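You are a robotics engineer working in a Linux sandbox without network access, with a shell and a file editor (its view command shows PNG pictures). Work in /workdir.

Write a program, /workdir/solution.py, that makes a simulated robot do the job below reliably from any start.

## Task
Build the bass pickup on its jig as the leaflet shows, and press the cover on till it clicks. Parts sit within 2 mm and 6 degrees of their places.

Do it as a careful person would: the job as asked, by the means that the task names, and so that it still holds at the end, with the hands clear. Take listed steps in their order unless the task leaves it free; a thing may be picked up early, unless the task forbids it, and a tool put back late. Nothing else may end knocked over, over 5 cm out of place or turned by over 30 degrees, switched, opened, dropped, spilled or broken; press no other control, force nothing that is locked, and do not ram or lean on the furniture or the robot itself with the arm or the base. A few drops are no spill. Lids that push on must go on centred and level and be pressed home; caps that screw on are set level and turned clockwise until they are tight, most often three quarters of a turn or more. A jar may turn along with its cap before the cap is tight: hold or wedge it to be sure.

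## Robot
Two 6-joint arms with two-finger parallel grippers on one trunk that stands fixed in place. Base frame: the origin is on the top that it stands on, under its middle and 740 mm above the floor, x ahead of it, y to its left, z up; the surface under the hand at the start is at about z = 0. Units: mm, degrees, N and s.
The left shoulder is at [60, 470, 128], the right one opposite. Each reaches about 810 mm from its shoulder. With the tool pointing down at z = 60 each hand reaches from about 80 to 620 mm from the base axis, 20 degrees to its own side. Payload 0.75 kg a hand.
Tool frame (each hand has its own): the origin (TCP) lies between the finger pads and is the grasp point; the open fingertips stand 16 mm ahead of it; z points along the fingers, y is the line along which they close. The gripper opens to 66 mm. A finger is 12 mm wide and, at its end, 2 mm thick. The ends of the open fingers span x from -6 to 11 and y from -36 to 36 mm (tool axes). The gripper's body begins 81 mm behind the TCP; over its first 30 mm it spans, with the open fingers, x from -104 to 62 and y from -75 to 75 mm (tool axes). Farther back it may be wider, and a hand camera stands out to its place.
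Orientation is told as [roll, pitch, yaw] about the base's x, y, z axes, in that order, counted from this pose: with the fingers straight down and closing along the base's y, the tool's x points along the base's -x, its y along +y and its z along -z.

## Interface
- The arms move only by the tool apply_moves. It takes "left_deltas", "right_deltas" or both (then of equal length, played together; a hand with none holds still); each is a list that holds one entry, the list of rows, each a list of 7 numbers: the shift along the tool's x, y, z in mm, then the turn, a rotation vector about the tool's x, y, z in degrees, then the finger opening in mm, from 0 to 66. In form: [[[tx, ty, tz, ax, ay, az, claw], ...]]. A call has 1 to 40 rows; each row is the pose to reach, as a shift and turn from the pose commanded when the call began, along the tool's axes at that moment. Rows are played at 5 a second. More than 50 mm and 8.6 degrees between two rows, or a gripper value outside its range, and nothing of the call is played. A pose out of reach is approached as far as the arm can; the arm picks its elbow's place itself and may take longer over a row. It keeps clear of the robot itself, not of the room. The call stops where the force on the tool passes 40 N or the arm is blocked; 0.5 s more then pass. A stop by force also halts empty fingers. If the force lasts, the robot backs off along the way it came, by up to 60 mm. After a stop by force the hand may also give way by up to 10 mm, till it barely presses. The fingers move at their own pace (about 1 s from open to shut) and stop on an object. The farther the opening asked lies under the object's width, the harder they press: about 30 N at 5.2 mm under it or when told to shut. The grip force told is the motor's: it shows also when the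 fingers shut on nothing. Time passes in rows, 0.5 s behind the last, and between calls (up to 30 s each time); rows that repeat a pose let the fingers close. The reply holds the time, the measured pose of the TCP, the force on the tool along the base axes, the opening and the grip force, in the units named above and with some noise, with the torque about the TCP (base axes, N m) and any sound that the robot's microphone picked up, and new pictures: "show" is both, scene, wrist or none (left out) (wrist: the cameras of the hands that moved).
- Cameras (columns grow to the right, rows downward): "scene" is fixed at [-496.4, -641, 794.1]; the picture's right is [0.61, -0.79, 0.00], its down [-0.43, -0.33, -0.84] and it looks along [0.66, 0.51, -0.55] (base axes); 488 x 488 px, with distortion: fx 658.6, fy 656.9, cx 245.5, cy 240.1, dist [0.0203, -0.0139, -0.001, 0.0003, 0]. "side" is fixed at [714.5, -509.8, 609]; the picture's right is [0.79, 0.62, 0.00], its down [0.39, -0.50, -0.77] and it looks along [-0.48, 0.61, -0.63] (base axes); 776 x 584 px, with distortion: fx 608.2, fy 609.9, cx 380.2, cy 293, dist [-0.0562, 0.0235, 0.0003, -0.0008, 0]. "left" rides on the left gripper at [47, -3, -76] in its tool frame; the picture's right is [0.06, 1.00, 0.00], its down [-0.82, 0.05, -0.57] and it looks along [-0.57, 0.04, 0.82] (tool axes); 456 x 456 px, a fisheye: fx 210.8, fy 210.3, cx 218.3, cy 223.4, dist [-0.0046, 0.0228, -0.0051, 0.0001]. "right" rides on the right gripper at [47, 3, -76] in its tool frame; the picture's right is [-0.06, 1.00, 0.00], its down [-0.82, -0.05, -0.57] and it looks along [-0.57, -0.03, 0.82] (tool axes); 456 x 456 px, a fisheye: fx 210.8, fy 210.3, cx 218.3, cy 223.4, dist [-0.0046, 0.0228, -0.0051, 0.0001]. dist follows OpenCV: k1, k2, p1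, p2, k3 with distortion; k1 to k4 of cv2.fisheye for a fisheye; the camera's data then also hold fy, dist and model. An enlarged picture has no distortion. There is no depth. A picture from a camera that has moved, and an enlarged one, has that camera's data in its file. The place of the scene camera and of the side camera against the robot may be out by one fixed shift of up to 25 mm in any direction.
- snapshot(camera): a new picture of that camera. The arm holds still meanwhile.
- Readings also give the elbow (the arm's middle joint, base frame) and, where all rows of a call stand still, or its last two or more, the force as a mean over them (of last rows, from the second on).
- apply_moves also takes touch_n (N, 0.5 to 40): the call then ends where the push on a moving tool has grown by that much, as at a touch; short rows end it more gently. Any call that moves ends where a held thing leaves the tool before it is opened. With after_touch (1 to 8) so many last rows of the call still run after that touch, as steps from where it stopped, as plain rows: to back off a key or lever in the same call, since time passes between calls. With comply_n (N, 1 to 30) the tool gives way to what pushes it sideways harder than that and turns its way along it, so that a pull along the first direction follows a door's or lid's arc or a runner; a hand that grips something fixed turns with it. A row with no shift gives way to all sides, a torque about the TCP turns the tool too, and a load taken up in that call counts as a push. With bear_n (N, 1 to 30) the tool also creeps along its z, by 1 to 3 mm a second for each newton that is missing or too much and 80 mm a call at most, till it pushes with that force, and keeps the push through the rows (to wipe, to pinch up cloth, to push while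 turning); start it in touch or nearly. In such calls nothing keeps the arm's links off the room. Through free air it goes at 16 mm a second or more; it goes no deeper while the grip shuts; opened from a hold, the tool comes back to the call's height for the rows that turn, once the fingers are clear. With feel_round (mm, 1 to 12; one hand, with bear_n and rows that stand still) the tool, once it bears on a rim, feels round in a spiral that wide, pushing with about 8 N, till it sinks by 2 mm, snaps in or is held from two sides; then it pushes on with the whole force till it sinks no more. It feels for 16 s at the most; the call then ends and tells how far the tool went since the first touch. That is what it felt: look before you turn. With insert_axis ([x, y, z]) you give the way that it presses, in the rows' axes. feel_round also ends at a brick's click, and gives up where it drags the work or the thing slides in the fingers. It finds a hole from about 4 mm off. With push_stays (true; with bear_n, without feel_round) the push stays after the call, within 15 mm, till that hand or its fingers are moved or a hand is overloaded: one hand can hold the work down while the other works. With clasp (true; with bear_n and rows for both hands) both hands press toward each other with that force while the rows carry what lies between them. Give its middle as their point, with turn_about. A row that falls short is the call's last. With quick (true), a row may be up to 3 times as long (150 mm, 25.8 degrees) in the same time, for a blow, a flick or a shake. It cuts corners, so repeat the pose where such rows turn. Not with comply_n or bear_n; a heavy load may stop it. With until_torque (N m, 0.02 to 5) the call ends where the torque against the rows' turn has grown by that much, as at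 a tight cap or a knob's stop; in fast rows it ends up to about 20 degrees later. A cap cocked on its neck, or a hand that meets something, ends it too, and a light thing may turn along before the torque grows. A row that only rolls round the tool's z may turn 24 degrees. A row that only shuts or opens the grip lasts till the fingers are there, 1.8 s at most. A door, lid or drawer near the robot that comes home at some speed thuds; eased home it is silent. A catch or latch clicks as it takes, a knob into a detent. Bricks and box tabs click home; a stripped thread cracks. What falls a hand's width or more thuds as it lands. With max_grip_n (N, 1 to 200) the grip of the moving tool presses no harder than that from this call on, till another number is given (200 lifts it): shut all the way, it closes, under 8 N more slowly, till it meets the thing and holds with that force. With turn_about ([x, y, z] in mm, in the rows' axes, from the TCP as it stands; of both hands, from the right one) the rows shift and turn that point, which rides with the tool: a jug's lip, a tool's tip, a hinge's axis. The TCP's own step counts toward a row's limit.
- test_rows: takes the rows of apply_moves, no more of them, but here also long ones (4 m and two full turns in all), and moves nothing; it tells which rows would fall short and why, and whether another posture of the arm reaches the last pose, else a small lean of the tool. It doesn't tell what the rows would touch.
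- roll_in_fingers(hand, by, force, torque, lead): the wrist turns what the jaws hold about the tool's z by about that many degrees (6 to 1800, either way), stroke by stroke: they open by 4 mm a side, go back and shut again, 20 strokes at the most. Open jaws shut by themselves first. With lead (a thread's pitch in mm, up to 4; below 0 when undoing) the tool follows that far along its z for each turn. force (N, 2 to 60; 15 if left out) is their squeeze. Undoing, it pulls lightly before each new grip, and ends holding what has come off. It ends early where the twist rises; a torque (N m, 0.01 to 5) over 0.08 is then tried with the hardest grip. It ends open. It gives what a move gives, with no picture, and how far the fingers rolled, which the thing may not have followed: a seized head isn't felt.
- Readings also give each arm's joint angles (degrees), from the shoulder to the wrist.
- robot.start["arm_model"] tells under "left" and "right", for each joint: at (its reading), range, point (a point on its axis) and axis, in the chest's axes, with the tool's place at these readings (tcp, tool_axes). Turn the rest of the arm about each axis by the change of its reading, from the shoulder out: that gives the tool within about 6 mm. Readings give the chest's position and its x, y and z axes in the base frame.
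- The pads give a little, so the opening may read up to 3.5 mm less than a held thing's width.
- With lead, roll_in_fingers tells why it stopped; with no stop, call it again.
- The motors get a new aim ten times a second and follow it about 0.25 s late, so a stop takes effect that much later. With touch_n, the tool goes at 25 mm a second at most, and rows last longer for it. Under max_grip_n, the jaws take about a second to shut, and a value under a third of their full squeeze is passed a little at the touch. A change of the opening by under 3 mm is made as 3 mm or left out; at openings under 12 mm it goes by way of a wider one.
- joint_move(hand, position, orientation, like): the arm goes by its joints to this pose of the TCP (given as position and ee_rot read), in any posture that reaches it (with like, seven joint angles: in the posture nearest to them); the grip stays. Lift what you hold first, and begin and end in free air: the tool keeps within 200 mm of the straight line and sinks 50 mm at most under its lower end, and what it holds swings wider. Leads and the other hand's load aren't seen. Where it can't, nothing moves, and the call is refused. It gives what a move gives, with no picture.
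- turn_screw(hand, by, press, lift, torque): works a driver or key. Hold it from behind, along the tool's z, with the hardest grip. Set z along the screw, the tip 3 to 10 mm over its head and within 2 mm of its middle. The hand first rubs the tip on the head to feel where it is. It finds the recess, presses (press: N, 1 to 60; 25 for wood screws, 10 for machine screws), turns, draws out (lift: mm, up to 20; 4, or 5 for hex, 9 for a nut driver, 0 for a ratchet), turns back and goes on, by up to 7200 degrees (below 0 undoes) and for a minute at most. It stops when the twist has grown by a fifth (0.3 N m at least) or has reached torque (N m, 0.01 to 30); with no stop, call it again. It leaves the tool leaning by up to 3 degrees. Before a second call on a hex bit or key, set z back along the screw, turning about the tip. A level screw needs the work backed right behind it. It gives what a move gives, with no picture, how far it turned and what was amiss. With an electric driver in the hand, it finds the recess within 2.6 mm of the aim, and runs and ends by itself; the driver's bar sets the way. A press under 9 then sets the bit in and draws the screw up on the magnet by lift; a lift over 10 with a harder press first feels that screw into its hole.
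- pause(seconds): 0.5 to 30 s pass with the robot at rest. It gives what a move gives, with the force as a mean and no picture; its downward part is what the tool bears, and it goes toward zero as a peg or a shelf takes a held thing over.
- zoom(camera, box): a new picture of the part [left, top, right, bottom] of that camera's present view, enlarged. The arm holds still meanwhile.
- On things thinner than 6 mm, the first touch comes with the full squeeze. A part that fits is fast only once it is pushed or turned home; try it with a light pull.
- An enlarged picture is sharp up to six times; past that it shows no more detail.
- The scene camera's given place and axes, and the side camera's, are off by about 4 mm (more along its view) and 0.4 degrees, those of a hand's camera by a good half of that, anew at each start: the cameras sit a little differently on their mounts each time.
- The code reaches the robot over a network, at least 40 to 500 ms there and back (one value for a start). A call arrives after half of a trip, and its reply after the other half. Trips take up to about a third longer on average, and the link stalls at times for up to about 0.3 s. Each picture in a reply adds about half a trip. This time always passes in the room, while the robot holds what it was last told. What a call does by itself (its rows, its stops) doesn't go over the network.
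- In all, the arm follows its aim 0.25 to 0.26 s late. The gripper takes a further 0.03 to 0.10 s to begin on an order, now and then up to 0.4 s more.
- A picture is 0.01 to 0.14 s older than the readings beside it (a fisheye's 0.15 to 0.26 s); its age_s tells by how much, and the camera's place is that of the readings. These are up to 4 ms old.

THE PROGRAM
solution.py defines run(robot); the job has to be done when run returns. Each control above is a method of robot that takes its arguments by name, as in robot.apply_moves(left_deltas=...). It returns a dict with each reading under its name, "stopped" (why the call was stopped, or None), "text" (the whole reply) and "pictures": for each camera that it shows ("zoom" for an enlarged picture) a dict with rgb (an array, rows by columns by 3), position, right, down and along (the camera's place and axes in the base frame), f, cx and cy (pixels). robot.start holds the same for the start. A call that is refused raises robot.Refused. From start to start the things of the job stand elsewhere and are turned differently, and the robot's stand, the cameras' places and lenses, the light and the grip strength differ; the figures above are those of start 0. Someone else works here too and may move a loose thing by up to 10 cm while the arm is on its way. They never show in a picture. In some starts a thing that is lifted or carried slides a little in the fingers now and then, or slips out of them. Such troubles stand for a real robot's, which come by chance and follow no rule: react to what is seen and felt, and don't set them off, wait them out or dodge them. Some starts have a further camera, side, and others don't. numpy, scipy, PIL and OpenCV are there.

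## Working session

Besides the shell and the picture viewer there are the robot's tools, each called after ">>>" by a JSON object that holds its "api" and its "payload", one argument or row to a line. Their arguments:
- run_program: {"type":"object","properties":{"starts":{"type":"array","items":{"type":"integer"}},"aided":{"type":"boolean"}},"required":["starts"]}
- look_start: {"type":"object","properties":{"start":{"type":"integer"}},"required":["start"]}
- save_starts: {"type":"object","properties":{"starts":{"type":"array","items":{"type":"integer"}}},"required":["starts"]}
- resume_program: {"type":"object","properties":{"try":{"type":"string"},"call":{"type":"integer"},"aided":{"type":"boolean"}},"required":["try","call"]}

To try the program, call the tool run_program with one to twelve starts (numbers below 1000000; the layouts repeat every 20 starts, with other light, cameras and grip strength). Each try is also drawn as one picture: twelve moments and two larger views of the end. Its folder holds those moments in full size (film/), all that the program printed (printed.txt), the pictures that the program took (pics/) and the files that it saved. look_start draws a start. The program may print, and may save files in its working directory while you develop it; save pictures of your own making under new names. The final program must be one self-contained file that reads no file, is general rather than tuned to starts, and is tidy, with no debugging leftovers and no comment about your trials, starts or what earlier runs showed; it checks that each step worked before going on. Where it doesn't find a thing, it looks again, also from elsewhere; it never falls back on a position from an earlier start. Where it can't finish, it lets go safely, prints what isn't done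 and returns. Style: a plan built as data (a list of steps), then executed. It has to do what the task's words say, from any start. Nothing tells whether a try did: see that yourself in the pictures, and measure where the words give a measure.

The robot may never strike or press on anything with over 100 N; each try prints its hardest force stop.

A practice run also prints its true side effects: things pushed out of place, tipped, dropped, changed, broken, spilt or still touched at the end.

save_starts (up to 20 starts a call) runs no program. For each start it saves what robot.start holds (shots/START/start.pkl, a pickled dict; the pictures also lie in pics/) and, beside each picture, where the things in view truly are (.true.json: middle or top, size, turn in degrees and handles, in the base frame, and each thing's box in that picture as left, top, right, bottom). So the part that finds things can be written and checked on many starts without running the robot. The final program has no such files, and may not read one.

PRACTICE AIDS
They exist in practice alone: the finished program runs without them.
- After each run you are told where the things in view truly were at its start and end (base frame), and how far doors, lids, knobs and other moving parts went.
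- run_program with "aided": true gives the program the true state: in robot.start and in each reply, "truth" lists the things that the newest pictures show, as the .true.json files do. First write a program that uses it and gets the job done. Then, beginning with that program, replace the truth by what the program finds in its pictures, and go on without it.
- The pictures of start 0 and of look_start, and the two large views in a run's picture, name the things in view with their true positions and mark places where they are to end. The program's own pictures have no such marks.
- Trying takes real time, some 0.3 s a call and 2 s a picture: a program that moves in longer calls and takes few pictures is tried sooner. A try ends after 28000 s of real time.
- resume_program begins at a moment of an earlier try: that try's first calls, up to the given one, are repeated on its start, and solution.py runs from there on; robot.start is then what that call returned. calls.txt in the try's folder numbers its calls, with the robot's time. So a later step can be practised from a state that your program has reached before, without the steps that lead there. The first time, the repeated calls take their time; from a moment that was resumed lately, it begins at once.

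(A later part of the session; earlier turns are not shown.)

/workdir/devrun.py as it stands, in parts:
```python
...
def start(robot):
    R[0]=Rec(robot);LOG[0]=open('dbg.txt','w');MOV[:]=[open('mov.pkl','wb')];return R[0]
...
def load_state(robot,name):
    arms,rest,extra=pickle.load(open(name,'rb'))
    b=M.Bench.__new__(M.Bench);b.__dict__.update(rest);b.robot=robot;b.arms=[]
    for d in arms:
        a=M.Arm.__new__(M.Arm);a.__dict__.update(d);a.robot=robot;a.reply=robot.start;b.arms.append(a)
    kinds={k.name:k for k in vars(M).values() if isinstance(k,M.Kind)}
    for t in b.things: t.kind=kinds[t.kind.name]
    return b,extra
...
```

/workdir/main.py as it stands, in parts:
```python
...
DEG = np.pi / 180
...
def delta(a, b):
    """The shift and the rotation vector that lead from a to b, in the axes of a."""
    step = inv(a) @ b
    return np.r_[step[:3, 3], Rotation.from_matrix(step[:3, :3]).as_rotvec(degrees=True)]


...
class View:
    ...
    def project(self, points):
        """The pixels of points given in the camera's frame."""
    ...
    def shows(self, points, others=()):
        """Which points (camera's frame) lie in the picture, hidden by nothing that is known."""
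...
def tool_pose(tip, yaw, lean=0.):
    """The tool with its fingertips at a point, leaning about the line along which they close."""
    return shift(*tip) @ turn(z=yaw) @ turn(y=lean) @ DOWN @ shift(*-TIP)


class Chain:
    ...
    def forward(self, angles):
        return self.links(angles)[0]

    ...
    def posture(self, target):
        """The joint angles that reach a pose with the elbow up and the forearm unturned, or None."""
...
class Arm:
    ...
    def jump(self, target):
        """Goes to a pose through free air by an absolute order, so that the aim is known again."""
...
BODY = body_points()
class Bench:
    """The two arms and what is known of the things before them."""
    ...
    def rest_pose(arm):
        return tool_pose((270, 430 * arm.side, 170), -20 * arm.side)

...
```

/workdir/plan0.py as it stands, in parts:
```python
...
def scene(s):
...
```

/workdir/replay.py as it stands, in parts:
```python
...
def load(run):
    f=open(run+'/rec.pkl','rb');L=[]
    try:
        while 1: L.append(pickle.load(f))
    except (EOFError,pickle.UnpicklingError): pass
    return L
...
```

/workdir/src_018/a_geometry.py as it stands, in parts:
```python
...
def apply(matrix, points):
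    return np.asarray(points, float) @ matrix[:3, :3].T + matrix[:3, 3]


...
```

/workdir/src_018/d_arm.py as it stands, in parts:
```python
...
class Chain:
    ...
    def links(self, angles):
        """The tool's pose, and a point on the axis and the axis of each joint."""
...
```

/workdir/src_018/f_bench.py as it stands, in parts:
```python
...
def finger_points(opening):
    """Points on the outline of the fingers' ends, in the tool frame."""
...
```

View /workdir/runs/018_start28/film.png

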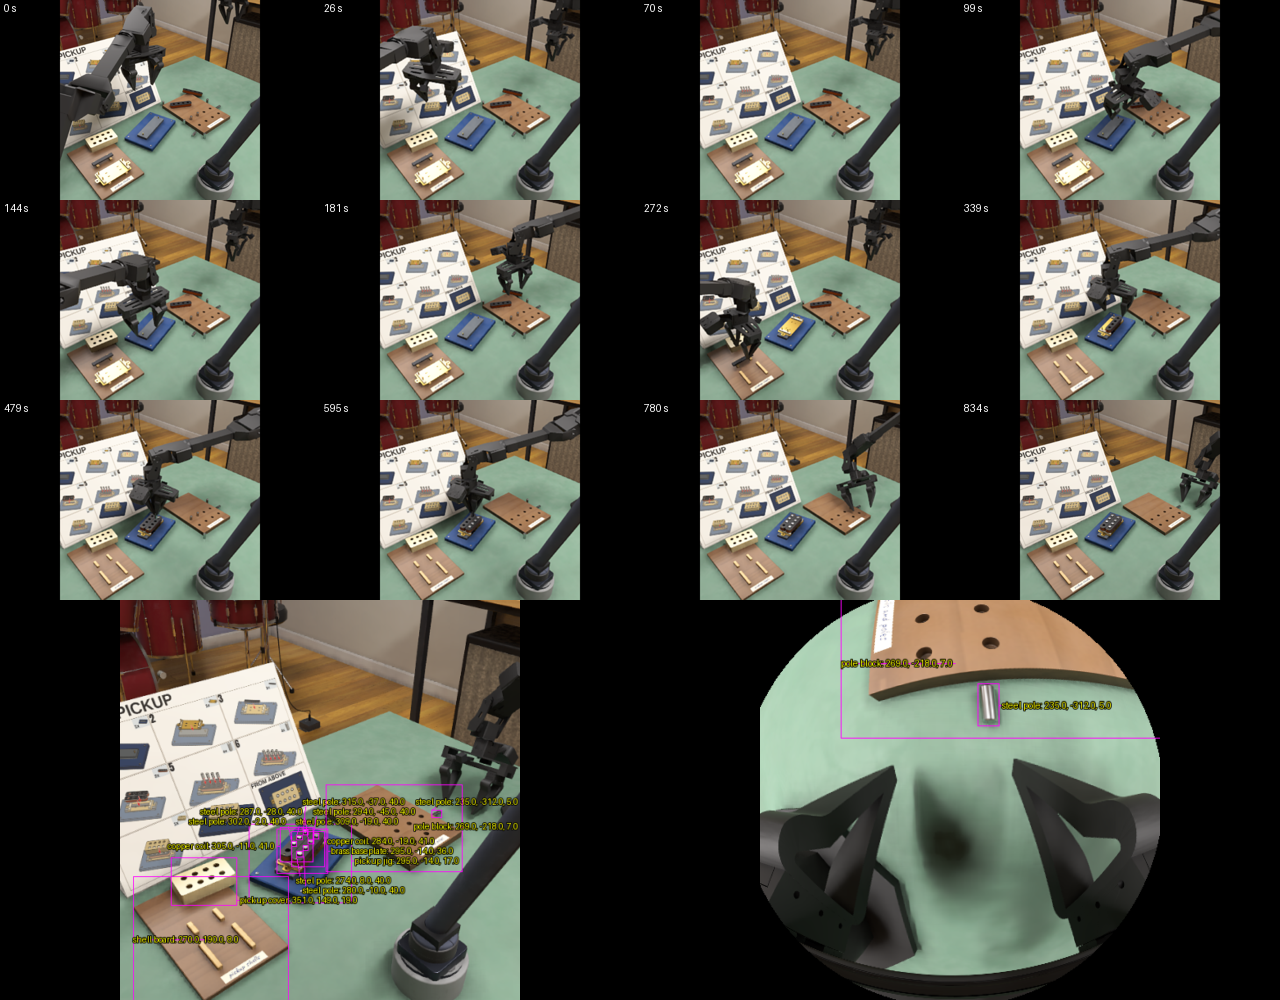

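```bash
cd /workdir && cat > rep.py <<'E'
import pickle,sys,numpy as np
np.set_printoptions(precision=1,suppress=True,linewidth=200)
f=open(sys.argv[1]+'/rec.pkl','rb');pickle.load(f);n=0
a,b=int(sys.argv[2]),int(sys.argv[3])
while True:
    try: name,k,r=pickle.load(f)
    except EOFError: break
    n+=1
    if a<=n<=b:
        h='left' if 'left_deltas' in k or k.get('camera')=='left' or k.get('hand')=='left' else 'right'
        rows=k.get(h+'_deltas')
        ex=[l for l in r['text'].split('\n') if not l.startswith(('left_','right_','chest','t:'))]
        ex=[l[:int(sys.argv[4]) if len(sys.argv)>4 else 150] for l in ex if 'joints allow' not in l]
        if rows: print(n,h[0],len(rows[0]),np.array(rows[0][-1]),'pos',np.array(r[h+'_position']),'q',np.array(r[h+'_joint angles']).round().astype(int),'F',np.array(r[h+'_force']).round().astype(int),'w',r[h+'_gripper_width'],ex)
        else: print(n,name)
    if n>b: break
E
python rep.py runs/018_start28 363 415 | cut -c1-330
```

```text
363 zoom
364 r 40 [-170.7  244.4   -8.1   -2.    -6.3 -108.    66. ] pos [ 268.  -264.9  105.4] q [ 48  -7   0 122  -5  66  99] F [4 6 0] w 65.9 []
365 r 11 [-11.1 -55.3  62.    1.4  -0.9  38.   66. ] pos [ 238.3 -313.1   51.3] q [ 45 -10   0 138  -6  54 137] F [1 1 3] w 65.9 []
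366 zoom
367 r 16 [-18.5 -10.2  30.7   0.5  42.5   1.1  19.5] pos [ 231.4 -334.3   29.1] q [  4 -11   0 157  58  48  47] F [2 0 5] w 19.1 ["right hand out of reach, approached as far as the arm can: row 14 (row 14: the arm would meet the robot's body; short by 4.0 mm and 0.0 degrees)"]
368 r 4 [-2.7 -1.1  3.8  0.  -0.2 -0.  19.5] pos [ 232.  -334.3   26.5] q [  4 -10   0 157  58  47  46] F [ 2 -2  4] w 19.1 []
369 r 4 [-1.6 -1.   1.8 -0.  -0.2 -0.1 19.5] pos [ 231.6 -333.2   26.1] q [  4 -10   0 157  59  47  46] F [ 1 -1  2] w 19.1 []
370 r 4 [-1.7 -0.9  1.5 -0.  -0.2 -0.1 19.5] pos [ 231.  -333.1   25.6] q [  4 -10   0 157  59  47  46] F [-1 -2  4] w 19.1 ["right hand out of reach, approached as far as the arm can: row 4 (row 4: the arm would meet the robot's body; short by 3.0 mm and 0.0 degrees)"]
371 r 4 [-1.8 -0.5  1.2 -0.1 -0.2 -0.  19.5] pos [ 232.  -333.6   24.6] q [  4 -10   0 157  59  46  46] F [ 1 -1  2] w 19.1 []
372 r 4 [-1.4 -1.   1.1 -0.  -0.1 -0.1 19.5] pos [ 231.7 -333.7   24.4] q [  4 -10   0 157  59  46  46] F [ 2 -1  0] w 19.1 []
373 r 7 [-8.1 -2.9  8.7  0.3 -0.4 -0.1 19.5] pos [ 231.6 -333.7   24.4] q [  4 -10   0 157  59  46  46] F [0 0 1] w 19.1 ["right hand out of reach, approached as far as the arm can: row 2 (row 2: the arm would meet the robot's body; short by 4.0 mm and 0.0 degrees)"]
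374 r 7 [-4.  -1.9  3.6  0.1 -0.3 -0.1 19.5] pos [ 230.8 -333.4   25.3] q [  4 -10   0 157  58  47  46] F [-1 -1  3] w 19.1 ["right hand out of reach, approached as far as the arm can: row 4 (row 4: the arm would meet the robot's body; short by 4.0 mm and 0.0 degrees)"]
375 r 7 [-4.9 -1.6  3.4 -0.  -0.4  0.1 19.5] pos [ 231.4 -333.5   24.9] q [  4 -10   0 157  58  47  46] F [0 1 4] w 19.1 ["right hand out of reach, approached as far as the arm can: row 4 (row 4: the arm would meet the robot's body; short by 4.0 mm and 0.0 degrees)"]
376 r 7 [-4.3 -2.7  3.7  0.1 -0.5 -0.1 19.5] pos [ 232.4 -333.4   25.1] q [  4 -10   0 157  59  46  46] F [0 0 4] w 19.1 ["right hand out of reach, approached as far as the arm can: row 4 (row 4: the arm would meet the robot's body; short by 4.0 mm and 0.0 degrees)"]
377 r 7 [-4.7 -3.   3.4  0.2 -0.6  0.  19.5] pos [ 233.5 -332.3   24.9] q [  4  -9   0 157  59  46  46] F [0 0 4] w 19.1 ["right hand out of reach, approached as far as the arm can: row 4 (row 4: the arm would meet the robot's body; short by 4.0 mm and 0.0 degrees)"]
378 r 7 [-5.2 -3.2  2.7  0.1 -0.6  0.1 19.5] pos [ 234.2 -333.4   25.1] q [  4 -10   0 157  59  46  46] F [0 0 2] w 19.1 ["right hand out of reach, approached as far as the arm can: row 4 (row 4: the arm would meet the robot's body; short by 4.0 mm and 0.0 degrees)"]
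379 r 4 [ 0.  -0.   0.  -0.   0.  -0.  19.5] pos [ 234.  -333.4   25. ] q [  4 -10   0 157  59  46  46] F [2 1 2] w 19.1 []
380 r 14 [ 74.6  39.7 -66.9  -3.5   7.9  -2.   19.5] pos [ 266.9 -316.4  116.8] q [  3 -20   0 146  55  62  60] F [-2  2 -6] w 19.1 []
381 r 36 [-29.9 -51.9  62.8 -50.7 -20.4 167.   66. ] pos [ 227.4 -291.5   55.7] q [ 36 -12   0 140  17  52 -73] F [1 1 4] w 65.9 []
382 zoom
383 r 15 [ 44.6   9.3  16.    7.2 -28.6   9.4  19.5] pos [ 223.8 -332.    31.2] q [   3  -11    0  158   59   49 -131] F [ 2 -2  5] w 19.5 []
384 r 5 [ 3.1  0.7  3.7 -0.1 -0.2 -1.3 19.5] pos [ 221.6 -332.5   30.1] q [   3  -11    0  158   59   49 -131] F [ 4 -2 -2] w 19.5 ["right hand out of reach, approached as far as the arm can: row 3 (row 3: the arm would meet the robot's body; short by 4.0 mm and 1.0 degrees)"]
385 r 5 [ 1.9 -2.5  2.6  0.4 -0.3 -1.5 19.5] pos [ 221.4 -332.8   28.6] q [   3  -11    0  158   59   49 -132] F [-1  2  4] w 19.5 ["right hand out of reach, approached as far as the arm can: row 5 (row 5: the arm would meet the robot's body; short by 3.0 mm and 1.0 degrees)"]
386 r 5 [ 1.8 -1.7  2.4  0.4 -0.2 -1.1 19.5] pos [ 223.  -332.3   28.5] q [   3  -10    0  158   60   49 -133] F [0 0 3] w 19.5 []
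387 r 4 [ 1.9 -0.3  2.3  0.2 -0.2 -1.2 19.5] pos [ 222.  -332.2   27.9] q [   3  -10    0  158   60   49 -132] F [-4 -1  2] w 19.5 ["right hand out of reach, approached as far as the arm can: row 4 (row 4: the arm would meet the robot's body; short by 4.0 mm and 1.0 degrees)"]
388 r 4 [ 2.  -1.1  2.1  0.4 -0.2 -1.2 19.5] pos [ 223.3 -331.8   28.1] q [   3  -10    0  158   60   49 -133] F [0 0 2] w 19.5 []
389 r 7 [10.5  9.9  8.1 -1.1  1.  -0.8 19.5] pos [ 221.7 -332.5   27.6] q [   3  -10    0  158   59   49 -131] F [ 5  0 -4] w 19.5 ["right hand out of reach, approached as far as the arm can: row 2 (row 2: the arm would meet the robot's body; short by 5.0 mm and 1.0 degrees)"]
390 r 7 [ 5.5  2.5  4.1 -0.1  0.5 -1.4 19.5] pos [ 219.8 -332.8   29.8] q [   3  -11    0  158   58   50 -130] F [-1  0  4] w 19.5 ["right hand out of reach, approached as far as the arm can: row 4 (row 4: the arm would meet the robot's body; short by 5.0 mm and 1.0 degrees)"]
391 r 8 [ 6.8  3.6  4.7 -0.3  0.8 -1.4 19.5] pos [ 222.4 -332.1   30.2] q [   3  -11    0  158   59   49 -131] F [ 1 -1  4] w 19.5 ["right hand out of reach, approached as far as the arm can: row 4 (row 4: the arm would meet the robot's body; short by 4.0 mm and 1.0 degrees)"]
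392 r 7 [ 6.3  4.8  4.5 -0.5  0.7 -1.4 19.5] pos [ 222.7 -332.1   29.5] q [   3  -11    0  158   59   49 -130] F [ 0 -2  4] w 19.5 ["right hand out of reach, approached as far as the arm can: row 3 (row 3: the arm would meet the robot's body; short by 3.0 mm and 1.0 degrees)"]
393 r 7 [ 5.9  5.8  4.3 -0.6  0.7 -1.5 19.5] pos [ 221.8 -331.8   29.9] q [   3  -11    0  158   59   49 -130] F [-1  3  4] w 19.5 ["right hand out of reach, approached as far as the arm can: row 4 (row 4: the arm would meet the robot's body; short by 5.0 mm and 1.0 degrees)"]
394 r 7 [ 6.   6.9  4.2 -0.9  0.9 -1.4 19.5] pos [ 222.9 -331.8   28.9] q [   3  -11    0  158   59   49 -131] F [ 2 -1  2] w 19.5 ["right hand out of reach, approached as far as the arm can: row 4 (row 4: the arm would meet the robot's body; short by 6.0 mm and 1.0 degrees)"]
395 r 4 [ 0.   0.   0.   0.   0.  -0.  19.5] pos [ 222.5 -331.9   28.6] q [   3  -11    0  158   59   49 -131] F [-1 -1  3] w 19.5 []
396 r 14 [ -73.4 -107.7  -66.8   14.4  -14.3   -1.    19.5] pos [ 327.2 -321.6  115.9] q [  -2  -11    0  144   70   58 -131] F [-4  1 -2] w 19.5 []
397 r 40 [ 30.3 157.9  47.9  45.1  75.1 148.6  66. ] pos [ 193.  -271.1   47.3] q [ 32   5   0 132  32  72  82] F [4 1 1] w 65.9 []
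398 zoom
399 r 18 [-76.1 -15.  -15.3 -30.1  14.6  20.6  19.5] pos [ 207.7 -347.8   33.2] q [  5 -15   0 156  44  52  72] F [ 4 -1 -3] w 19.5 []
400 r 7 [-11.7  -8.    4.9   1.1  -2.7  -3.5  19.5] pos [ 196.9 -353.2   26.1] q [  5 -16   0 158  42  51  70] F [2 2 0] w 19.5 []
401 r 8 [-10.6  -4.2   4.4   0.7  -2.4  -2.   19.5] pos [ 193.7 -357.6   21.6] q [  6 -15   0 158  40  50  70] F [ 4 -1  0] w 19.5 ["right hand out of reach, approached as far as the arm can: row 6 (row 6: the arm would meet the robot's body; short by 3.0 mm and 1.0 degrees)"]
402 r 8 [-11.7   2.4   4.6   0.1  -2.5  -1.5  19.5] pos [ 197.3 -356.1   20.6] q [  6 -14   0 158  41  50  69] F [-4  0  2] w 19.5 ["right hand out of reach, approached as far as the arm can: row 4 (row 4: the arm would meet the robot's body; short by 9.0 mm and 2.0 degrees)"]
403 r 8 [-7.9 -9.5  3.5  1.6 -2.  -1.4 19.5] pos [ 197.7 -356.2   21.1] q [  6 -14   0 158  41  50  69] F [-1  0  2] w 19.5 ["right hand out of reach, approached as far as the arm can: row 4 (row 4: the arm would meet the robot's body; short by 3.0 mm and 1.0 degrees)"]
404 r 8 [ -7.3 -11.5   3.3   2.2  -1.9  -1.3  19.5] pos [ 191.8 -357.1   21.1] q [  6 -15   0 158  40  50  70] F [ 4 -1 -1] w 19.5 ["right hand out of reach, approached as far as the arm can: row 5 (row 5: the arm would meet the robot's body; short by 5.0 mm and 1.0 degrees)"]
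405 r 14 [ -8.4 -31.3   8.    7.   -2.   -1.8  19.5] pos [ 190.1 -353.2   23. ] q [  6 -15   0 158  41  51  70] F [4 0 0] w 19.5 ["right hand out of reach, approached as far as the arm can: row 6 (row 6: the arm would meet the robot's body; short by 5.0 mm and 1.0 degrees)"]
406 r 15 [ -4.1 -20.9   5.6   5.1  -0.8  -1.8  19.5] pos [ 188.2 -352.7   22.3] q [  7 -15   0 158  41  51  70] F [0 0 3] w 19.5 ["right hand out of reach, approached as far as the arm can: row 10 (row 10: the arm would meet the robot's body; short by 8.0 mm and 2.0 degrees)"]
407 r 15 [ -0.5 -21.7   5.5   5.4   0.2  -1.7  19.5] pos [ 192.6 -352.9   21.6] q [  7 -15   0 158  41  50  70] F [1 0 2] w 19.5 ["right hand out of reach, approached as far as the arm can: row 9 (row 9: the arm would meet the robot's body; short by 9.0 mm and 2.0 degrees)"]
408 r 14 [  3.5 -20.5   5.6   5.1   1.2  -2.   19.5] pos [ 192.2 -354.7   22.2] q [  6 -15   0 158  41  51  70] F [2 0 2] w 19.5 ["right hand out of reach, approached as far as the arm can: row 9 (row 9: the arm would meet the robot's body; short by 9.0 mm and 2.0 degrees)"]
409 r 14 [  7.3 -20.9   5.6   5.3   2.1  -2.2  19.5] pos [ 186.5 -351.    23. ] q [  7 -15   0 158  41  52  69] F [0 0 2] w 19.5 ["right hand out of reach, approached as far as the arm can: row 9 (row 9: the arm would meet the robot's body; short by 3.0 mm and 1.0 degrees)"]
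410 r 15 [ 11.4 -20.2   5.3   5.2   3.4  -1.8  19.5] pos [ 186.4 -351.7   21.9] q [  7 -14   0 158  41  52  69] F [2 0 2] w 19.5 ["right hand out of reach, approached as far as the arm can: row 9 (row 9: the arm would meet the robot's body; short by 5.0 mm and 1.0 degrees)"]
411 r 4 [-0.   0.   0.   0.   0.  -0.  19.5] pos [ 185.7 -351.4   21.8] q [  7 -14   0 158  41  52  69] F [ 0 -2  2] w 19.5 []
412 r 16 [ -75.6  193.7 -162.7  -54.6  -15.     8.2   19.5] pos [ 198.1 -364.7   17.1] q [  5 -14   0 158  38  49  71] F [-2  0 -3] w 19.5 ["right hand out of reach, approached as far as the arm can: row 2 (row 2: the arm would meet the robot's body; short by 26.0 mm and 6.0 degrees)"]
413 r 21 [-6.6  8.5 -0.2 -0.8  0.1 -0.3 66. ] pos [ 205.6 -365.7   21.7] q [  5 -15   0 157  38  49  71] F [ 19   2 -17] w 62.8 ["right hand out of reach, approached as far as the arm can: row 1 (row 1: the arm would meet the robot's body; short by 18.0 mm and 4.0 degrees)"]
414 r 20 [-3.  -3.   2.4  1.2 -0.3 -0.8 66. ] pos [ 207.9 -365.9   25.6] q [  5 -16   0 156  37  50  71] F [ 8 -2  0] w 64.7 ['stops so far: 1, the hardest at 49 N', "stopped in row 3 (right hand): the force on the tool passed its limit at 49 N (the readings are from after the stop) (hand on the robot's body); the c"]
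415 r 30 [-133.2   86.    94.6  -15.9  -19.5  -26.    66. ] pos [ 207.9 -364.7   24.7] q [  5 -16   0 156  38  50  70] F [ 3  2 -6] w 65.1 ['stops so far: 2, the hardest at 49 N', "stopped in row 2 (right hand): the arm was blocked (arm near the robot's body); the commanded pose is now the measured one"]
```

```bash
cd /workdir && python - <<'E'
import pickle,glob,re
for d in sorted(glob.glob('runs/01[78]_*')):
    f=open(d+'/rec.pkl','rb');s=pickle.load(f);n=0;out=[]
    while True:
        try: name,k,r=pickle.load(f)
        except EOFError: break
        n+=1
        for l in r['text'].split('\n'):
            if 'out of reach' in l: out.append((n,len(list(k.values())[0][0]),l[60:170]))
    print(d,len(out),out[:4])
print(s['arm_model']['right']['range'])
E
cp solution.py wrapper.py
cat > solution.py <<'E'
import sys
sys.path.insert(0,'/workdir')
from devrun import *
from main import *
import re
def run(robot):
    r=start(robot);b=Bench(r);rng=np.random.default_rng(0);out=[]
    for arm in b.arms: arm.jump(b.rest_pose(arm))
    for k in range(500):
        arm=b.arms[k%2]
        d,a=rng.uniform(130,330),rng.uniform(0,110)*DEG
        t=tool_pose((60+d*np.cos(a),arm.side*(470-d*np.sin(a)),rng.choice([5,15,50,95,130])),rng.uniform(0,360),rng.uniform(-50,45))
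        q=arm.chain.posture(t)
        if q is None or np.minimum(q-arm.chain.limits[:,0],arm.chain.limits[:,1]-q).min()<3*DEG or q[4]<10*DEG: continue
        path=np.linspace(arm.aim,q,41)[1:];o=arm.chain.forward(arm.aim)
        try: rep=robot.test_rows(**{arm.hand+'_deltas':[[[*map(float,delta(o,arm.chain.forward(x))),66.] for x in path]]})
        except robot.Refused as e: print(e);continue
        out.append((arm.hand,path,rep['text']))
    pickle.dump(out,open('self.pkl','wb'))
E
```

```text
runs/017_start3 0 []
runs/017_start5 0 []
runs/018_start20 0 []
runs/018_start23 0 []
runs/018_start25 0 []
runs/018_start28 34 [(367, 16, "ow 14 (row 14: the arm would meet the robot's body; short by 4.0 mm and 0.0 degrees)"), (370, 4, "ow 4 (row 4: the arm would meet the robot's body; short by 3.0 mm and 0.0 degrees)"), (373, 7, "ow 2 (row 2: the arm would meet the robot's body; short by 4.0 mm and 0.0 degrees)"), (374, 7, "ow 4 (row 4: the arm would meet the robot's body; short by 4.0 mm and 0.0 degrees)")]
[[-175.0, 175.0], [-104.0, 70.0], [0.0, 0.0], [2.0, 178.0], [-175.0, 175.0], [-105.0, 126.0], [-175.0, 175.0]]
```

>>> {"api": "run_program", "payload": {
  "starts": [1]
}}

```text
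start 1: the program ran to its end; ended at 34 s after 474 calls; force stops 0; side effects: none; picture: runs/019_start1/film.png
truly, at the start (base frame, mm): pickup jig middle [302.0, 42.0, 17.0], turned -82.0 degrees; brass baseplate middle [267.0, 238.0, 26.0], turned -89.0 degrees; ferrite bar middle [327.0, 239.0, 19.0], turned -89.0 degrees; copper coil middle [292.0, -104.0, 21.0], turned 29.0 degrees; copper coil middle [417.0, -111.0, 21.0], turned 85.0 degrees; steel pole middle [379.0, -77.0, 12.0], turned 17.0 degrees; steel pole middle [438.0, -255.0, 12.0], turned 14.0 degrees; steel pole middle [209.0, -82.0, 12.0], turned -80.0 degrees; steel pole middle [250.0, -219.0, 18.0], turned -90.0 degrees; steel pole middle [377.0, -249.0, 12.0], turned 120.0 degrees; steel pole middle [343.0, -250.0, 12.0], turned -50.0 degrees; steel pole middle [292.0, -183.0, 18.0], turned -90.0 degrees; steel pole middle [292.0, -219.0, 18.0], turned -90.0 degrees; pickup cover middle [395.0, 239.0, 19.0], turned -89.0 degrees; shell board middle [322.0, 239.0, 8.0], turned -89.0 degrees; pole block middle [320.0, -165.0, 7.0], turned -90.0 degrees
truly, at the end (base frame, mm): pickup jig middle [302.0, 42.0, 17.0], turned -82.0 degrees; brass baseplate middle [267.0, 238.0, 26.0], turned -89.0 degrees; ferrite bar middle [327.0, 239.0, 19.0], turned -89.0 degrees; copper coil middle [292.0, -104.0, 21.0], turned 29.0 degrees; copper coil middle [417.0, -111.0, 21.0], turned 85.0 degrees; steel pole middle [379.0, -77.0, 12.0], turned 17.0 degrees; steel pole middle [438.0, -255.0, 12.0], turned 14.0 degrees; steel pole middle [209.0, -82.0, 12.0], turned -80.0 degrees; steel pole middle [250.0, -219.0, 18.0], turned -90.0 degrees; steel pole middle [377.0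, -249.0, 12.0], turned 120.0 degrees; steel pole middle [343.0, -250.0, 12.0], turned -50.0 degrees; steel pole middle [292.0, -183.0, 18.0], turned -90.0 degrees; steel pole middle [292.0, -219.0, 18.0], turned -90.0 degrees; pickup cover middle [395.0, 239.0, 19.0], turned -89.0 degrees; shell board middle [322.0, 239.0, 8.0], turned -89.0 degrees; pole block middle [320.0, -165.0, 7.0], turned -90.0 degrees
```

```bash
cd /workdir && cp wrapper.py solution.py && cat > an12.py <<'E'
from plan0 import *
import re
b=scene(1);D=pickle.load(open('runs/019_start1/self.pkl','rb'))
import collections
print(collections.Counter(re.sub(r'[\d.]+','#',t)[:150] for _,_,t in D).most_common(4))
def seg(P,a,c):
    t=np.clip((P-a)@(c-a)/((c-a)@(c-a)),0,1);return np.linalg.norm(P-a-t[:,None]*(c-a),axis=1).min()
def feat(arm,q):
    tool,pts,_=arm.chain.links(q);P=apply(tool,np.vstack([BODY,finger_points(66)]))
    P=P[np.vstack([BODY,finger_points(66)])[:,2]>-150]
    sh=pts[1];return seg(P,sh*[1,1,0],sh),seg(P,sh,pts[2]),q[2]/DEG,q[4]/DEG
bad=[];good=[]
for h,path,t in D:
    arm=b.arms[h=='right']
    m=re.search(r"row (\d+): the arm would meet",t)
    if m: bad.append(feat(arm,path[int(m.group(1))-1]))
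    elif 'short' not in t or 'none' in t.lower() or 'all' in t[:60]: good.append(feat(arm,path[-1]))
bad,good=np.array(bad),np.array(good);print(len(bad),len(good))
print(bad.round());print(good[np.argsort(good[:,0])[:6]].round());print(good[np.argsort(good[:,1])[:6]].round())
E
python an12.py
```

```text
[('every row is in reach', 385), ('left hand would fall short: row #, #, #, #, #, #, # (row #: joint # at its end (# is at the shoulder); short by # mm and # degrees; another posture of', 5), ("right hand would fall short: row #, #, #, #, #, #, #, # (row #: the arm would meet the robot's body; short by # mm and # degrees; no clear posture rea", 5), ('left hand would fall short: row #, #, #, #, #, # (row #: joint # at its end (# is at the shoulder); short by # mm and # degrees; another posture of th', 4)]
57 415
[[ 59.  53. 159.  78.]
 [ 99.  99. 149.  60.]
 [ 97.  97. 151.  50.]
 [ 74.  74. 156.  62.]
 [ 87.  85. 147.  68.]
 [ 36.  36. 159.  62.]
 [269. 239. 112.  77.]
 [285. 241. 106.  84.]
 [ 73.  73. 155.  60.]
 [ 71.  71. 153.  63.]
 [112. 129. 142.  71.]
 [ 72.  72. 151.  60.]
 [ 90.  90. 158.  45.]
 [ 87.  82. 146.  71.]
 [ 53.  53. 156.  85.]
 [ 13.  13. 162.  37.]
 [ 44.  44. 160.  57.]
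 [ 69.  69. 156.  49.]
 [105. 106. 152.  49.]
 [114. 113. 150.  59.]
 [ 93.  95. 156.  48.]
 [ 74.  74. 161.  53.]
 [ 78.  78. 154.  52.]
 [ 50.  50. 163.  54.]
 [ 39.  37. 157.  86.]
 [ 93.  93. 150.  62.]
 [ 84.  84. 149.  75.]
 [109. 106. 142.  74.]
 [ 61.  61. 158.  65.]
 [ 86.  86. 153.  55.]
 [ 87.  84. 151.  54.]
 [112. 115. 145.  68.]
 [ 87.  87. 152.  54.]
 [ 34.  34. 163.  58.]
 [ 98.  96. 145.  67.]
 [ 89.  89. 149.  66.]
 [ 90.  88. 148.  68.]
 [282. 240. 103.  88.]
 [ 81.  99. 160.  15.]
 [ 86.  86. 153.  53.]
 [ 93.  93. 155.  48.]
 [ 99.  99. 152.  55.]
 [ 87.  87. 148.  59.]
 [ 95.  95. 147.  76.]
 [ 81.  81. 155.  57.]
 [ 92.  86. 147.  75.]
 [ 51.  51. 171.  36.]
 [ 54.  54. 158.  66.]
 [ 75.  75. 154.  49.]
 [ 85.  92. 161.  44.]
 [116. 123. 140.  79.]
 [100.  97. 145.  74.]
 [ 37.  37. 164.  57.]
 [ 93.  93. 150.  56.]
 [ 82.  81. 150.  69.]
 [ 93.  93. 152.  53.]
 [ 52.  53. 161.  30.]]
[[ 44.  44. 162.  72.]
 [ 59.  59. 153.  78.]
 [ 61.  59. 152.  80.]
 [ 62.  58. 154.  81.]
 [ 68.  65. 150.  73.]
 [ 69.  66. 148.  86.]]
[[ 44.  44. 162.  72.]
 [ 62.  58. 154.  81.]
 [ 61.  59. 152.  80.]
 [ 59.  59. 153.  78.]
 [ 68.  65. 150.  73.]
 [ 69.  66. 148.  86.]]
```

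```bash
cd /workdir && cat >> an12.py <<'E'
print('trunk')
for h,path,t in D:
    arm=b.arms[h=='right']
    m=re.search(r"row (\d+): the arm would meet",t)
    q=path[int(m.group(1))-1] if m else path[-1]
    tool=arm.chain.forward(q);P=apply(tool,BODY);r=np.hypot(*P[:,:2].T)
    if r.min()<70: print(bool(m),tool[:3,3].round(),r.min().round(),P[r.argmin()].round(),BODY[r.argmin()])
E
python an12.py | sed -n '/trunk/,$p'; for s in 25 23 20; do echo == $s; grep -E "SETBACK|!!|PLAN.*False|IN .* [1-9]|cal |cross|press|mount|leaflet" runs/018_start$s/dbg.txt | cut -c1-170; done
```

```text
trunk
False [ 148. -221.   14.] 60.0 [ 29. -53. 153.] [ -45.  -45. -240.]
False [-21. 157. 139.] 27.0 [ -9.  26. 187.] [ -45.  -77. -108.]
False [ 55. 233.  61.] 60.0 [ -9.  59. 226.] [ -45.   45. -240.]
True [ 39. 181.  17.] 16.0 [14.  8. 84.] [-122.   26. -140.]
True [ 107. -151.   48.] 2.0 [ 1. -1. 89.] [-122.  -26. -140.]
False [ 125. -166.  108.] 55.0 [ 54. -12. 190.] [-122.   26. -140.]
False [   9. -201.  110.] 39.0 [-25. -30. 287.] [  45.   45. -240.]
False [ 53. 139.  30.] 64.0 [ 34.  55. 133.] [ -21.67  -77.   -108.  ]
False [ 50. 181.  66.] 23.0 [ -7.  22. 248.] [  45.  -45. -240.]
False [  80. -198.   62.] 36.0 [ 21. -29. 118.] [-122.  -26. -140.]
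False [ 22. 163.  66.] 56.0 [ 18.  53. 193.] [-122.   26. -112.]
False [ 132. -154.  106.] 22.0 [ 10. -20. 146.] [-122.    0. -140.]
False [  60. -188.   17.] 30.0 [ 19. -23. 197.] [ -45.   45. -240.]
True [ 97. 156.  57.] 6.0 [  6.  -1. 222.] [ -45.    22.5 -240. ]
False [  8. 168. 109.] 66.0 [ 43.  51. 165.] [  25.   77. -108.]
False [  16. -246.   29.] 47.0 [ 13. -45. 175.] [  45.  -45. -240.]
== 25
[5 12s] mount left 0.97 [-2.74 -2.38  2.5 ]
[8 22s] mount right 0.97 [-1.01  1.48  0.51]
[10 27s] leaflet 0.53 [494.   4.] 4.5
[32 82s] leaflet 0.45 [490.  20.] 4.5
[44 103s] cross right 9.1 180 130
[47 110s] cross right 10.08 180 130
[52 129s] cal [-1.21 -0.86  0.61  3.05  1.12 -5.17  0.07  0.2   0.02] [ 1.51  0.14  0.1  -2.46 -1.06  1.37 -0.16 -0.16  0.01] rms [0.33 0.39 0.33 0.16 0.13 0.05] 12
[52 129s] leaflet 0.74 [470.  20.] 0.0
[173 385s] PLAN coil right cost 33.77 final False tool [  0.   -5.   -6.5 -90.   -0.   -0. ] open 23 from [ 370.26 -262.79    9.89] to [ 153.22 -120.      7.78]
[182 415s] !! stopped in row 7 (right hand): the held thing left the tool; the commanded pose is now the measured one ['t: 414.8', "right joints allow a turn about the to
[182 415s] SETBACK coil 2 on its pins the right arm was stopped: stopped in row 7 (right hand): the held thing left the tool; the commanded pose is now the measured one
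[292 652s] IN pole 1
[328 729s] PLAN pole right cost 73.91 final False tool [  0.   0. -15.   0.  45.   0.] open 19.5 from [364.   -62.     4.75] to [180. -60.   0.]
[336 755s] cross right 13.2 180 130
[514 1139s] press 8 [ 1.   -0.6   0.72] [-0.2 -4.1  8.8] None
[515 1140s] press 11 [ 1.13 -0.76  0.7 ] [ 1.1 -3.4 10.2] None
[516 1142s] press 14 [ 1.18 -0.79  0.66] [ 0.8 -1.5 13.7] None
[517 1144s] press 17 [ 1.29 -0.93  0.66] [-1.2  3.  14.6] None
[518 1145s] press 20 [ 0.81 -0.1  -0.17] [-1.9  4.3 18.6] snap
[520 1149s] DONE pressing the cover home
== 23
[5 14s] mount left 0.97 [-1.98 -0.44 -2.41]
[8 23s] mount right 0.98 [ 0.61 -1.95  1.62]
[10 28s] leaflet 0.63 [478. -32.] -6.0
[32 82s] leaflet 0.69 [482. -12.] -6.0
[48 117s] cal [-0.36 -0.1   0.17  0.32  1.02  2.15  0.05 -0.06 -0.01] [-0.64 -0.11  0.2   1.17  0.33 -1.81  0.01  0.15 -0.01] rms [0.46 0.36 0.26 0.14 0.13 0.04] 11
[48 117s] leaflet 0.83 [474.  -4.] -3.0
[276 580s] SETBACK pole 4 in coil 1 the pole is not where it was seen
[384 790s] IN pole 1
[502 1038s] SETBACK pole 3 in coil 2 the pole is not where it was seen
[673 1375s] press 8 [ 0.26 -1.83  1.59] [-1.4  1.8 10.3] None
[674 1377s] press 11 [ 0.28 -1.95  1.58] [-2.6  4.1 13.2] None
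[675 1378s] press 14 [ 0.28 -2.01  1.55] [-1.   1.3 16.8] None
[676 1380s] press 17 [ 0.31 -2.16  1.52] [-1.3  2.6 20.2] None
[677 1382s] press 20 [-0.1  -1.36  0.62] [-3.7  6.9 23.1] snap
[679 1386s] DONE pressing the cover home
== 20
[5 13s] mount left 0.98 [-1.21  0.95 -0.15]
[8 23s] mount right 0.98 [ 0.92 -0.67  1.08]
[10 28s] leaflet 0.64 [466.  32.] -4.5
[32 81s] leaflet 0.59 [466.  44.] -4.5
[52 126s] cal [ 0.91  0.54 -0.37 -2.08  1.32  4.23 -0.07 -0.13 -0.02] [ 0.57  0.31 -0.26 -1.59  1.53 -1.86  0.12 -0.1  -0.01] rms [0.37 0.41 0.27 0.2  0.15 0.05] 11
[52 126s] leaflet 0.81 [466.  56.] -3.0
[320 644s] PLAN pole right cost 156.68 final False tool [  0.   0. -15.   0. -50.   0.] open 19.5 from [ 429.   -169.      4.75] to [120. -60.   0.]
[322 654s] SETBACK pole 2 in coil 2 the pole is not where it was seen
[484 981s] press 8 [ 0.92 -0.85  0.42] [ 1.3 -2.3  8.9] None
[485 983s] press 11 [ 0.9 -1.   0.4] [-1.1  2.3 10.6] None
[486 984s] press 14 [ 1.1  -1.37 -0.02] [-2.9  4.9 13.3] None
[487 986s] press 17 [ 0.8  -0.57 -0.71] [-1.5  4.6 17.2] snap
[489 990s] DONE pressing the cover home
```

```bash
cd /workdir && grep -v -E "  work|  host|found" runs/018_start25/dbg.txt | awk -F'[[ ]' '$2>=173 && $2<=250' | cut -c1-170; python rep.py runs/018_start25 174 186 | cut -c1-200; for s in 23 20 25; do echo == $s; grep -E "found pole|measure pole|SETB" runs/018_start$s/dbg.txt | cut -c1-100 | awk '!/False/ || n++<6' | head -44; done
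```

```text
[173 385s] CHECK coil 0.88 [ 0.46  0.1   0.08  0.46 -0.02 -0.06]
[173 385s] DONE coil 1 on its pins
[173 385s] PLAN coil right cost 33.77 final False tool [  0.   -5.   -6.5 -90.   -0.   -0. ] open 23 from [ 370.26 -262.79    9.89] to [ 153.22 -120.      7.78]
[176 401s] measure coil 0.83 [ 0.9   0.22 -0.13  3.32  0.02 -1.96]
[180 410s] at grasp [ 0.17  0.42  0.11 -0.02 -0.01 -0.05]
[181 412s] closed 12.4 [ 0.82 -0.23  0.06  0.19  0.18  0.06]
[182 415s] !! stopped in row 7 (right hand): the held thing left the tool; the commanded pose is now the measured one ['t: 414.8', "right joints allow a turn about the to
[182 415s] SETBACK coil 2 on its pins the right arm was stopped: stopped in row 7 (right hand): the held thing left the tool; the commanded pose is now the measured one
[235 512s] PLAN coil right cost 1.72 final True tool [  0.    0.   -7.5   0.  -10.    0. ] open 32 from [ 374.25 -288.44    5.62] to [256.53  31.72  34.81]
[237 545s] measure coil 0.85 [-2.43 -0.54 -0.46 -2.62  0.46  0.1 ]
[240 551s] at grasp [ 0.07  0.47 -0.07 -0.24  0.12 -0.23]
[241 553s] closed 21.4 [-0.55 -0.62  0.07  0.26 -0.09 -0.15]
[245 562s]  held 0.88 [ 0.91  0.21  0.84 -0.15 -0.24 -0.12] f 376.1
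[245 562s] sight [ 0.04 -2.52 29.29 -0.38  0.48 -0.15] F [1.2 1.9 3.2]
[247 565s]  held 0.84 [ 0.06 -0.05 -0.07 -0.21 -0.    0.02] f 374.1
[247 565s] sight [-0.44 -0.16 15.33  0.01  0.35  0.08] F [-0.5  2.2  3.1]
[249 568s]  held 0.84 [ 0.01 -0.03  0.02 -0.02 -0.04  0.  ] f 364.0
[249 568s] sight [-0.3  -0.15  6.66  0.19  0.45  0.05] F [0.4 3.5 3.8]
[249 568s] IN coil 0
174 r 40 [-360.1  -17.7    6.5   -2.7    1.4  111.8   66. ] pos [ 363.7 -265.2   88.3] q [  33    7    0  109    2   64 -154] F [ 7  6 -1] w 66.0 []
175 r 4 [-1.2  0.5 32.2 -0.5 -1.   0.2 66. ] pos [ 364.1 -265.6   62.5] q [  33    9    0  111    2   59 -154] F [1 1 4] w 66.0 []
176 zoom
177 r 5 [ 3.5 -4.  12.8 -3.1 -1.5  0.  23. ] pos [ 364.7 -265.9   45.9] q [  34   13    0  110    0   61 -151] F [-6 -6 -2] w 23.5 []
178 r 4 [-0.4  1.1  3.2 -0.  -0.2 -0.2 23. ] pos [ 365.4 -265.2   45. ] q [  34   13    0  109    0   61 -152] F [-2 -1  1] w 23.5 []
179 r 6 [-2.6  1.2 14.3 -0.4 -0.5  0.3 23. ] pos [ 364.1 -265.6   32.5] q [  34   15    0  110    0   59 -152] F [1 0 3] w 23.5 []
180 r 4 [ 4.2 -1.3 -5.6  0.5  1.   0.  23. ] pos [ 365.2 -266.1   32.4] q [  34   15    0  110    0   59 -151] F [-2 -2 -1] w 23.5 []
181 r 7 [ 0. -0.  0. -0.  0. -0.  0.] pos [ 365.8 -265.4   32.4] q [  34   15    0  110    0   58 -151] F [-2 -1  0] w 12.4 []
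182 r 9 [  0.2  -0.7 -36.    0.8   0.8  -0.3   0. ] pos [ 365.  -265.2   60.2] q [  34   12    0  108    0   63 -151] F [-2  0  0] w 0.0 ['stopped in row 7 (right hand): the held thing left the tool; 
183 r 7 [ 0.  0.  0. -0.  0. -0.  0.] pos [ 365.1 -265.2   60.3] q [  34   12    0  108    0   63 -151] F [-1  0  1] w 0.0 []
184 r 10 [  0.   -1.4 -66.2   1.2   1.8  -0.6   0. ] pos [ 366.5 -264.8  117.9] q [  34    7    0  103    0   73 -151] F [ 0  0 -6] w 0.0 []
185 joint_move
186 r 31 [-112.9  154.2  -61.8    2.    -4.2  165.4   66. ] pos [ 269.9 -425.   187.8] q [ 10 -26   0 123   2  84 -11] F [6 1 2] w 66.0 []
== 23
[97 199s] found pole block 0.58 [ 319. -166.    7.] 0.0 True
[97 199s] found pole block 0.25 [316. 238.   7.] 0.0 False
[97 199s] found pole block 0.2 [347. 238.   7.] 0.0 False
[97 199s] found pole block 0.19 [279. 277.   7.] 0.0 False
[97 199s] found pole block 0.15 [336. 238.   7.] 0.0 False
[97 199s] found pole 0.52 [273.  -77.   11.5] 0.0 True
[97 199s] found pole 0.5 [344.  -80.   11.5] 0.0 True
[97 199s] found pole 0.32 [ 442.  -253.    11.5] 0.0 True
[97 199s] found pole 0.28 [ 436.  -203.    11.5] 0.0 True
[97 199s] found pole 0.2 [310.  -79.   11.5] 0.0 True
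[97 199s] found pole 0.14 [ 288.  -184.    24.5] 0.0 True
[97 199s] found pole 0.13 [ 220.  -138.    24.5] 0.0 True
[201 441s] measure pole 0.77 [ 0.03  0.23  0.03 -0.1   0.01  0.  ]
[226 490s] measure pole 0.72 [ 0.76  0.88 -0.07 -0.22 -0.02  0.  ]
[248 531s] measure pole 0.68 [ 0.6   0.61 -0.3  -0.2  -0.02  0.  ]
[276 580s] measure pole 0.25 [-1.18 -4.61  0.06 -0.2   0.03 -0.  ]
[276 580s] SETBACK pole 4 in coil 1 the pole is not where it was seen
[327 670s] found pole block 0.76 [ 319. -166.    7.] 0.0 True
[327 670s] found pole block 0.28 [316. 238.   7.] 0.0 False
[327 670s] found pole block 0.16 [299. 238.   7.] 0.0 False
[327 670s] found pole 0.37 [ 441.  -253.    11.5] 0.0 True
[327 670s] found pole 0.25 [ 436.  -202.    11.5] 0.0 True
[327 670s] found pole 0.23 [ 288.  -184.    24.5] 0.0 True
[329 686s] measure pole 0.64 [ 0.03  0.99 -1.62 -0.08 -0.02  0.  ]
[351 729s] measure pole 0.82 [ 0.28  0.73  0.29 -0.11 -0.03  0.  ]
[392 810s] measure pole 0.6 [-0.6   0.11 -0.42 -0.18 -0.09  0.  ]
[499 1014s] found pole block 0.78 [ 319. -166.    7.] 0.0 True
[499 1014s] found pole 0.14 [218.  267.   18.5] 0.0 True
[499 1014s] found pole 0.14 [ 209.   -166.     17.75] 90.0 True
[502 1038s] measure pole 0.31 [-6.02 -7.13  0.47  0.51  0.24 -0.  ]
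[502 1038s] SETBACK pole 3 in coil 2 the pole is not where it was seen
[552 1122s] found pole block 0.73 [ 319. -166.    7.] 0.0 True
[552 1122s] found pole 0.13 [ 291.  -218.    24.5] 0.0 True
[554 1138s] measure pole 0.61 [-4.49 -0.74 -1.41 -0.03  0.19 -0.  ]
[622 1261s] found pole block 0.76 [ 319. -166.    7.] 0.0 True
[622 1261s] found pole 0.12 [ 291.  -110.    24.5] 0.0 True
[624 1277s] measure pole 0.5 [-4.23 -0.85 -1.48 -0.08 -0.08  0.  ]
== 20
[101 205s] found pole block 0.78 [ 315. -166.    7.] 0.0 True
[101 205s] found pole block 0.32 [309. 240.   7.] 0.0 False
[101 205s] found pole block 0.2 [327. 240.   7.] 0.0 False
[101 205s] found pole block 0.17 [290. 242.   7.] 0.0 False
[101 205s] found pole block 0.15 [338. 240.   7.] 0.0 False
[101 205s] found pole block 0.15 [273. 282.   7.] 0.0 False
[101 205s] found pole block 0.14 [270. 207.   7.] 0.0 False
[101 205s] found pole 0.6 [326.  -82.   11.5] 0.0 True
[101 205s] found pole 0.59 [ 287.  -112.    17.5] 0.0 True
[101 205s] found pole 0.57 [ 287.  -148.    17.5] 0.0 True
[101 205s] found pole 0.57 [ 245.  -258.    11.5] 0.0 True
[101 205s] found pole 0.51 [ 287.  -184.    17.5] 0.0 True
[101 205s] found pole 0.5 [ 287.  -220.    17.5] 0.0 True
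[101 205s] found pole 0.5 [260.  -78.   11.5] 0.0 True
[101 205s] found pole 0.24 [ 429.   -169.      4.75] 90.0 True
[209 448s] measure pole 0.79 [-0.58 -0.25  0.33 -0.08 -0.01  0.  ]
[230 485s] measure pole 0.63 [-0.71  0.39 -0.02 -0.04  0.01  0.  ]
[250 521s] measure pole 0.76 [-0.17  0.71  0.2  -0.07 -0.02 -0.  ]
[273 562s] measure pole 0.77 [ 0.24  0.92  0.27 -0.03 -0.11 -0.  ]
[299 608s] measure pole 0.74 [-0.25  0.31  0.22 -0.04  0.02 -0.  ]
[322 654s] measure pole 0.24 [-0.01 -7.53  7.55  2.54  0.   -0.  ]
[322 654s] SETBACK pole 2 in coil 2 the pole is not where it was seen
[373 743s] found pole block 0.81 [ 315. -166.    7.] 0.0 True
[373 743s] found pole 0.57 [ 287.  -220.    17.5] 0.0 True
[373 743s] found pole 0.54 [ 245.  -258.    11.5] 0.0 True
[373 743s] found pole 0.54 [222.  -82.   11.5] 0.0 True
[376 765s] measure pole 0.78 [-0.63 -1.67 -0.02 -0.02 -0.26 -0.  ]
[399 813s] measure pole 0.74 [ 0.03  0.32  0.28  0.02 -0.    0.  ]
[425 860s] measure pole 0.69 [ 0.45  0.61  0.11 -0.02 -0.08  0.  ]
== 25
[101 213s] found pole block 0.66 [ 319. -164.    7.] 0.0 True
[101 213s] found pole block 0.4 [315. 228.   7.] 0.0 False
[101 213s] found pole block 0.21 [334. 231.   7.] 0.0 False
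[101 213s] found pole block 0.18 [272. 262.   7.] 0.0 False
[101 213s] found pole block 0.13 [401. 241.   7.] 0.0 False
[101 213s] found pole block 0.13 [346. 233.   7.] 0.0 False
[101 213s] found pole 0.56 [ 291.  -147.    17.5] 0.0 True
[101 213s] found pole 0.56 [ 291.  -111.    17.5] 0.0 True
[101 213s] found pole 0.54 [364.   -62.     4.75] 90.0 True
[101 213s] found pole 0.52 [ 248.  -112.    17.5] 0.0 True
[101 213s] found pole 0.51 [ 245.  -253.    11.5] 0.0 True
[101 213s] found pole 0.36 [ 292.  -219.    17.5] 0.0 True
[101 213s] found pole 0.36 [ 202.  -201.    11.5] 0.0 True
[101 213s] found pole 0.29 [ 440.  -220.    11.5] 0.0 True
[101 213s] found pole 0.18 [317.    17.     4.75] 90.0 False
[182 415s] SETBACK coil 2 on its pins the right arm was stopped: stopped in row 7 (right hand): the 
[235 512s] found pole block 0.69 [ 319. -165.    7.] 0.0 True
[235 512s] found pole 0.58 [ 291.  -111.    17.5] 0.0 True
[235 512s] found pole 0.55 [364.   -62.     4.75] 90.0 True
[235 512s] found pole 0.55 [ 249.  -112.    17.5] 0.0 True
[235 512s] found pole 0.54 [ 292.  -219.    17.5] 0.0 True
[235 512s] found pole 0.52 [ 291.  -147.    17.5] 0.0 True
[235 512s] found pole 0.51 [ 245.  -253.    11.5] 0.0 True
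[235 512s] found pole 0.48 [ 202.  -201.    11.5] 0.0 True
[235 512s] found pole 0.25 [ 441.  -220.    11.5] 0.0 True
[257 587s] measure pole 0.77 [-0.53  0.79  0.28  0.02 -0.11  0.  ]
[300 671s] measure pole 0.76 [-0.85 -0.22  0.19 -0.01 -0.1  -0.  ]
[330 740s] measure pole 0.73 [-0.29  1.91  0.88  4.28  0.16  0.02]
[346 786s] measure pole 0.78 [-0.34 -1.29 -0.25  0.08  0.02 -0.  ]
[367 835s] measure pole 0.75 [-0.55 -0.34  0.11 -0.02 -0.01 -0.  ]
[387 875s] measure pole 0.84 [-0.03 -0.11  0.46 -0.03  0.2   0.  ]
[415 935s] measure pole 0.75 [-1.09 -0.04  0.05 -0.02 -0.03  0.  ]
[438 979s] measure pole 0.7 [-0.13 -0.65 -0.04  0.03 -0.14  0.  ]
[468 1039s] measure pole 0.63 [-0.75  0.38 -0.17 -0.   -0.13 -0.  ]
```

```bash
cd /workdir && ls runs/018_start23/s*survey* && cat > an13.py <<'E'
from devrun import *
from main import *
class Rb: start={}
b,ex=load_state(Rb(),sys.argv[1]);views=ex[0]
pts=np.array(eval(sys.argv[2]),float)
rows=[]
for p in pts:
    tiles=[]
    for v in views:
        loc=apply(inv(v.pose),p[None])
        if v.shows(loc)[0]:
            c=v.project(loc)[0];t=cv2.getRectSubPix(v.rgb,(56,56),tuple(map(float,c)))
            tiles.append(cv2.resize(t[...,::-1],None,fx=2.5,fy=2.5,interpolation=cv2.INTER_CUBIC))
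    tiles=(tiles+[np.zeros((140,140,3),np.uint8)]*8)[:8];rows.append(np.hstack(tiles))
cv2.imwrite('v/a.png',np.vstack(rows));print(views[0].rgb.shape,views[0].focal)
E
python an13.py runs/018_start23/s0097_survey.pkl "[(291,-111,29),(291,-184,29),(291,-220,29),(310,-79,23),(273,-77,23),(436,-203,23)]"
```

```text
runs/018_start23/s0097_survey.pkl
runs/018_start23/s0327_survey.pkl
runs/018_start23/s0499_survey.pkl
runs/018_start23/s0552_survey.pkl
runs/018_start23/s0622_survey.pkl
(456, 456, 3) [300.5 300.5]
```

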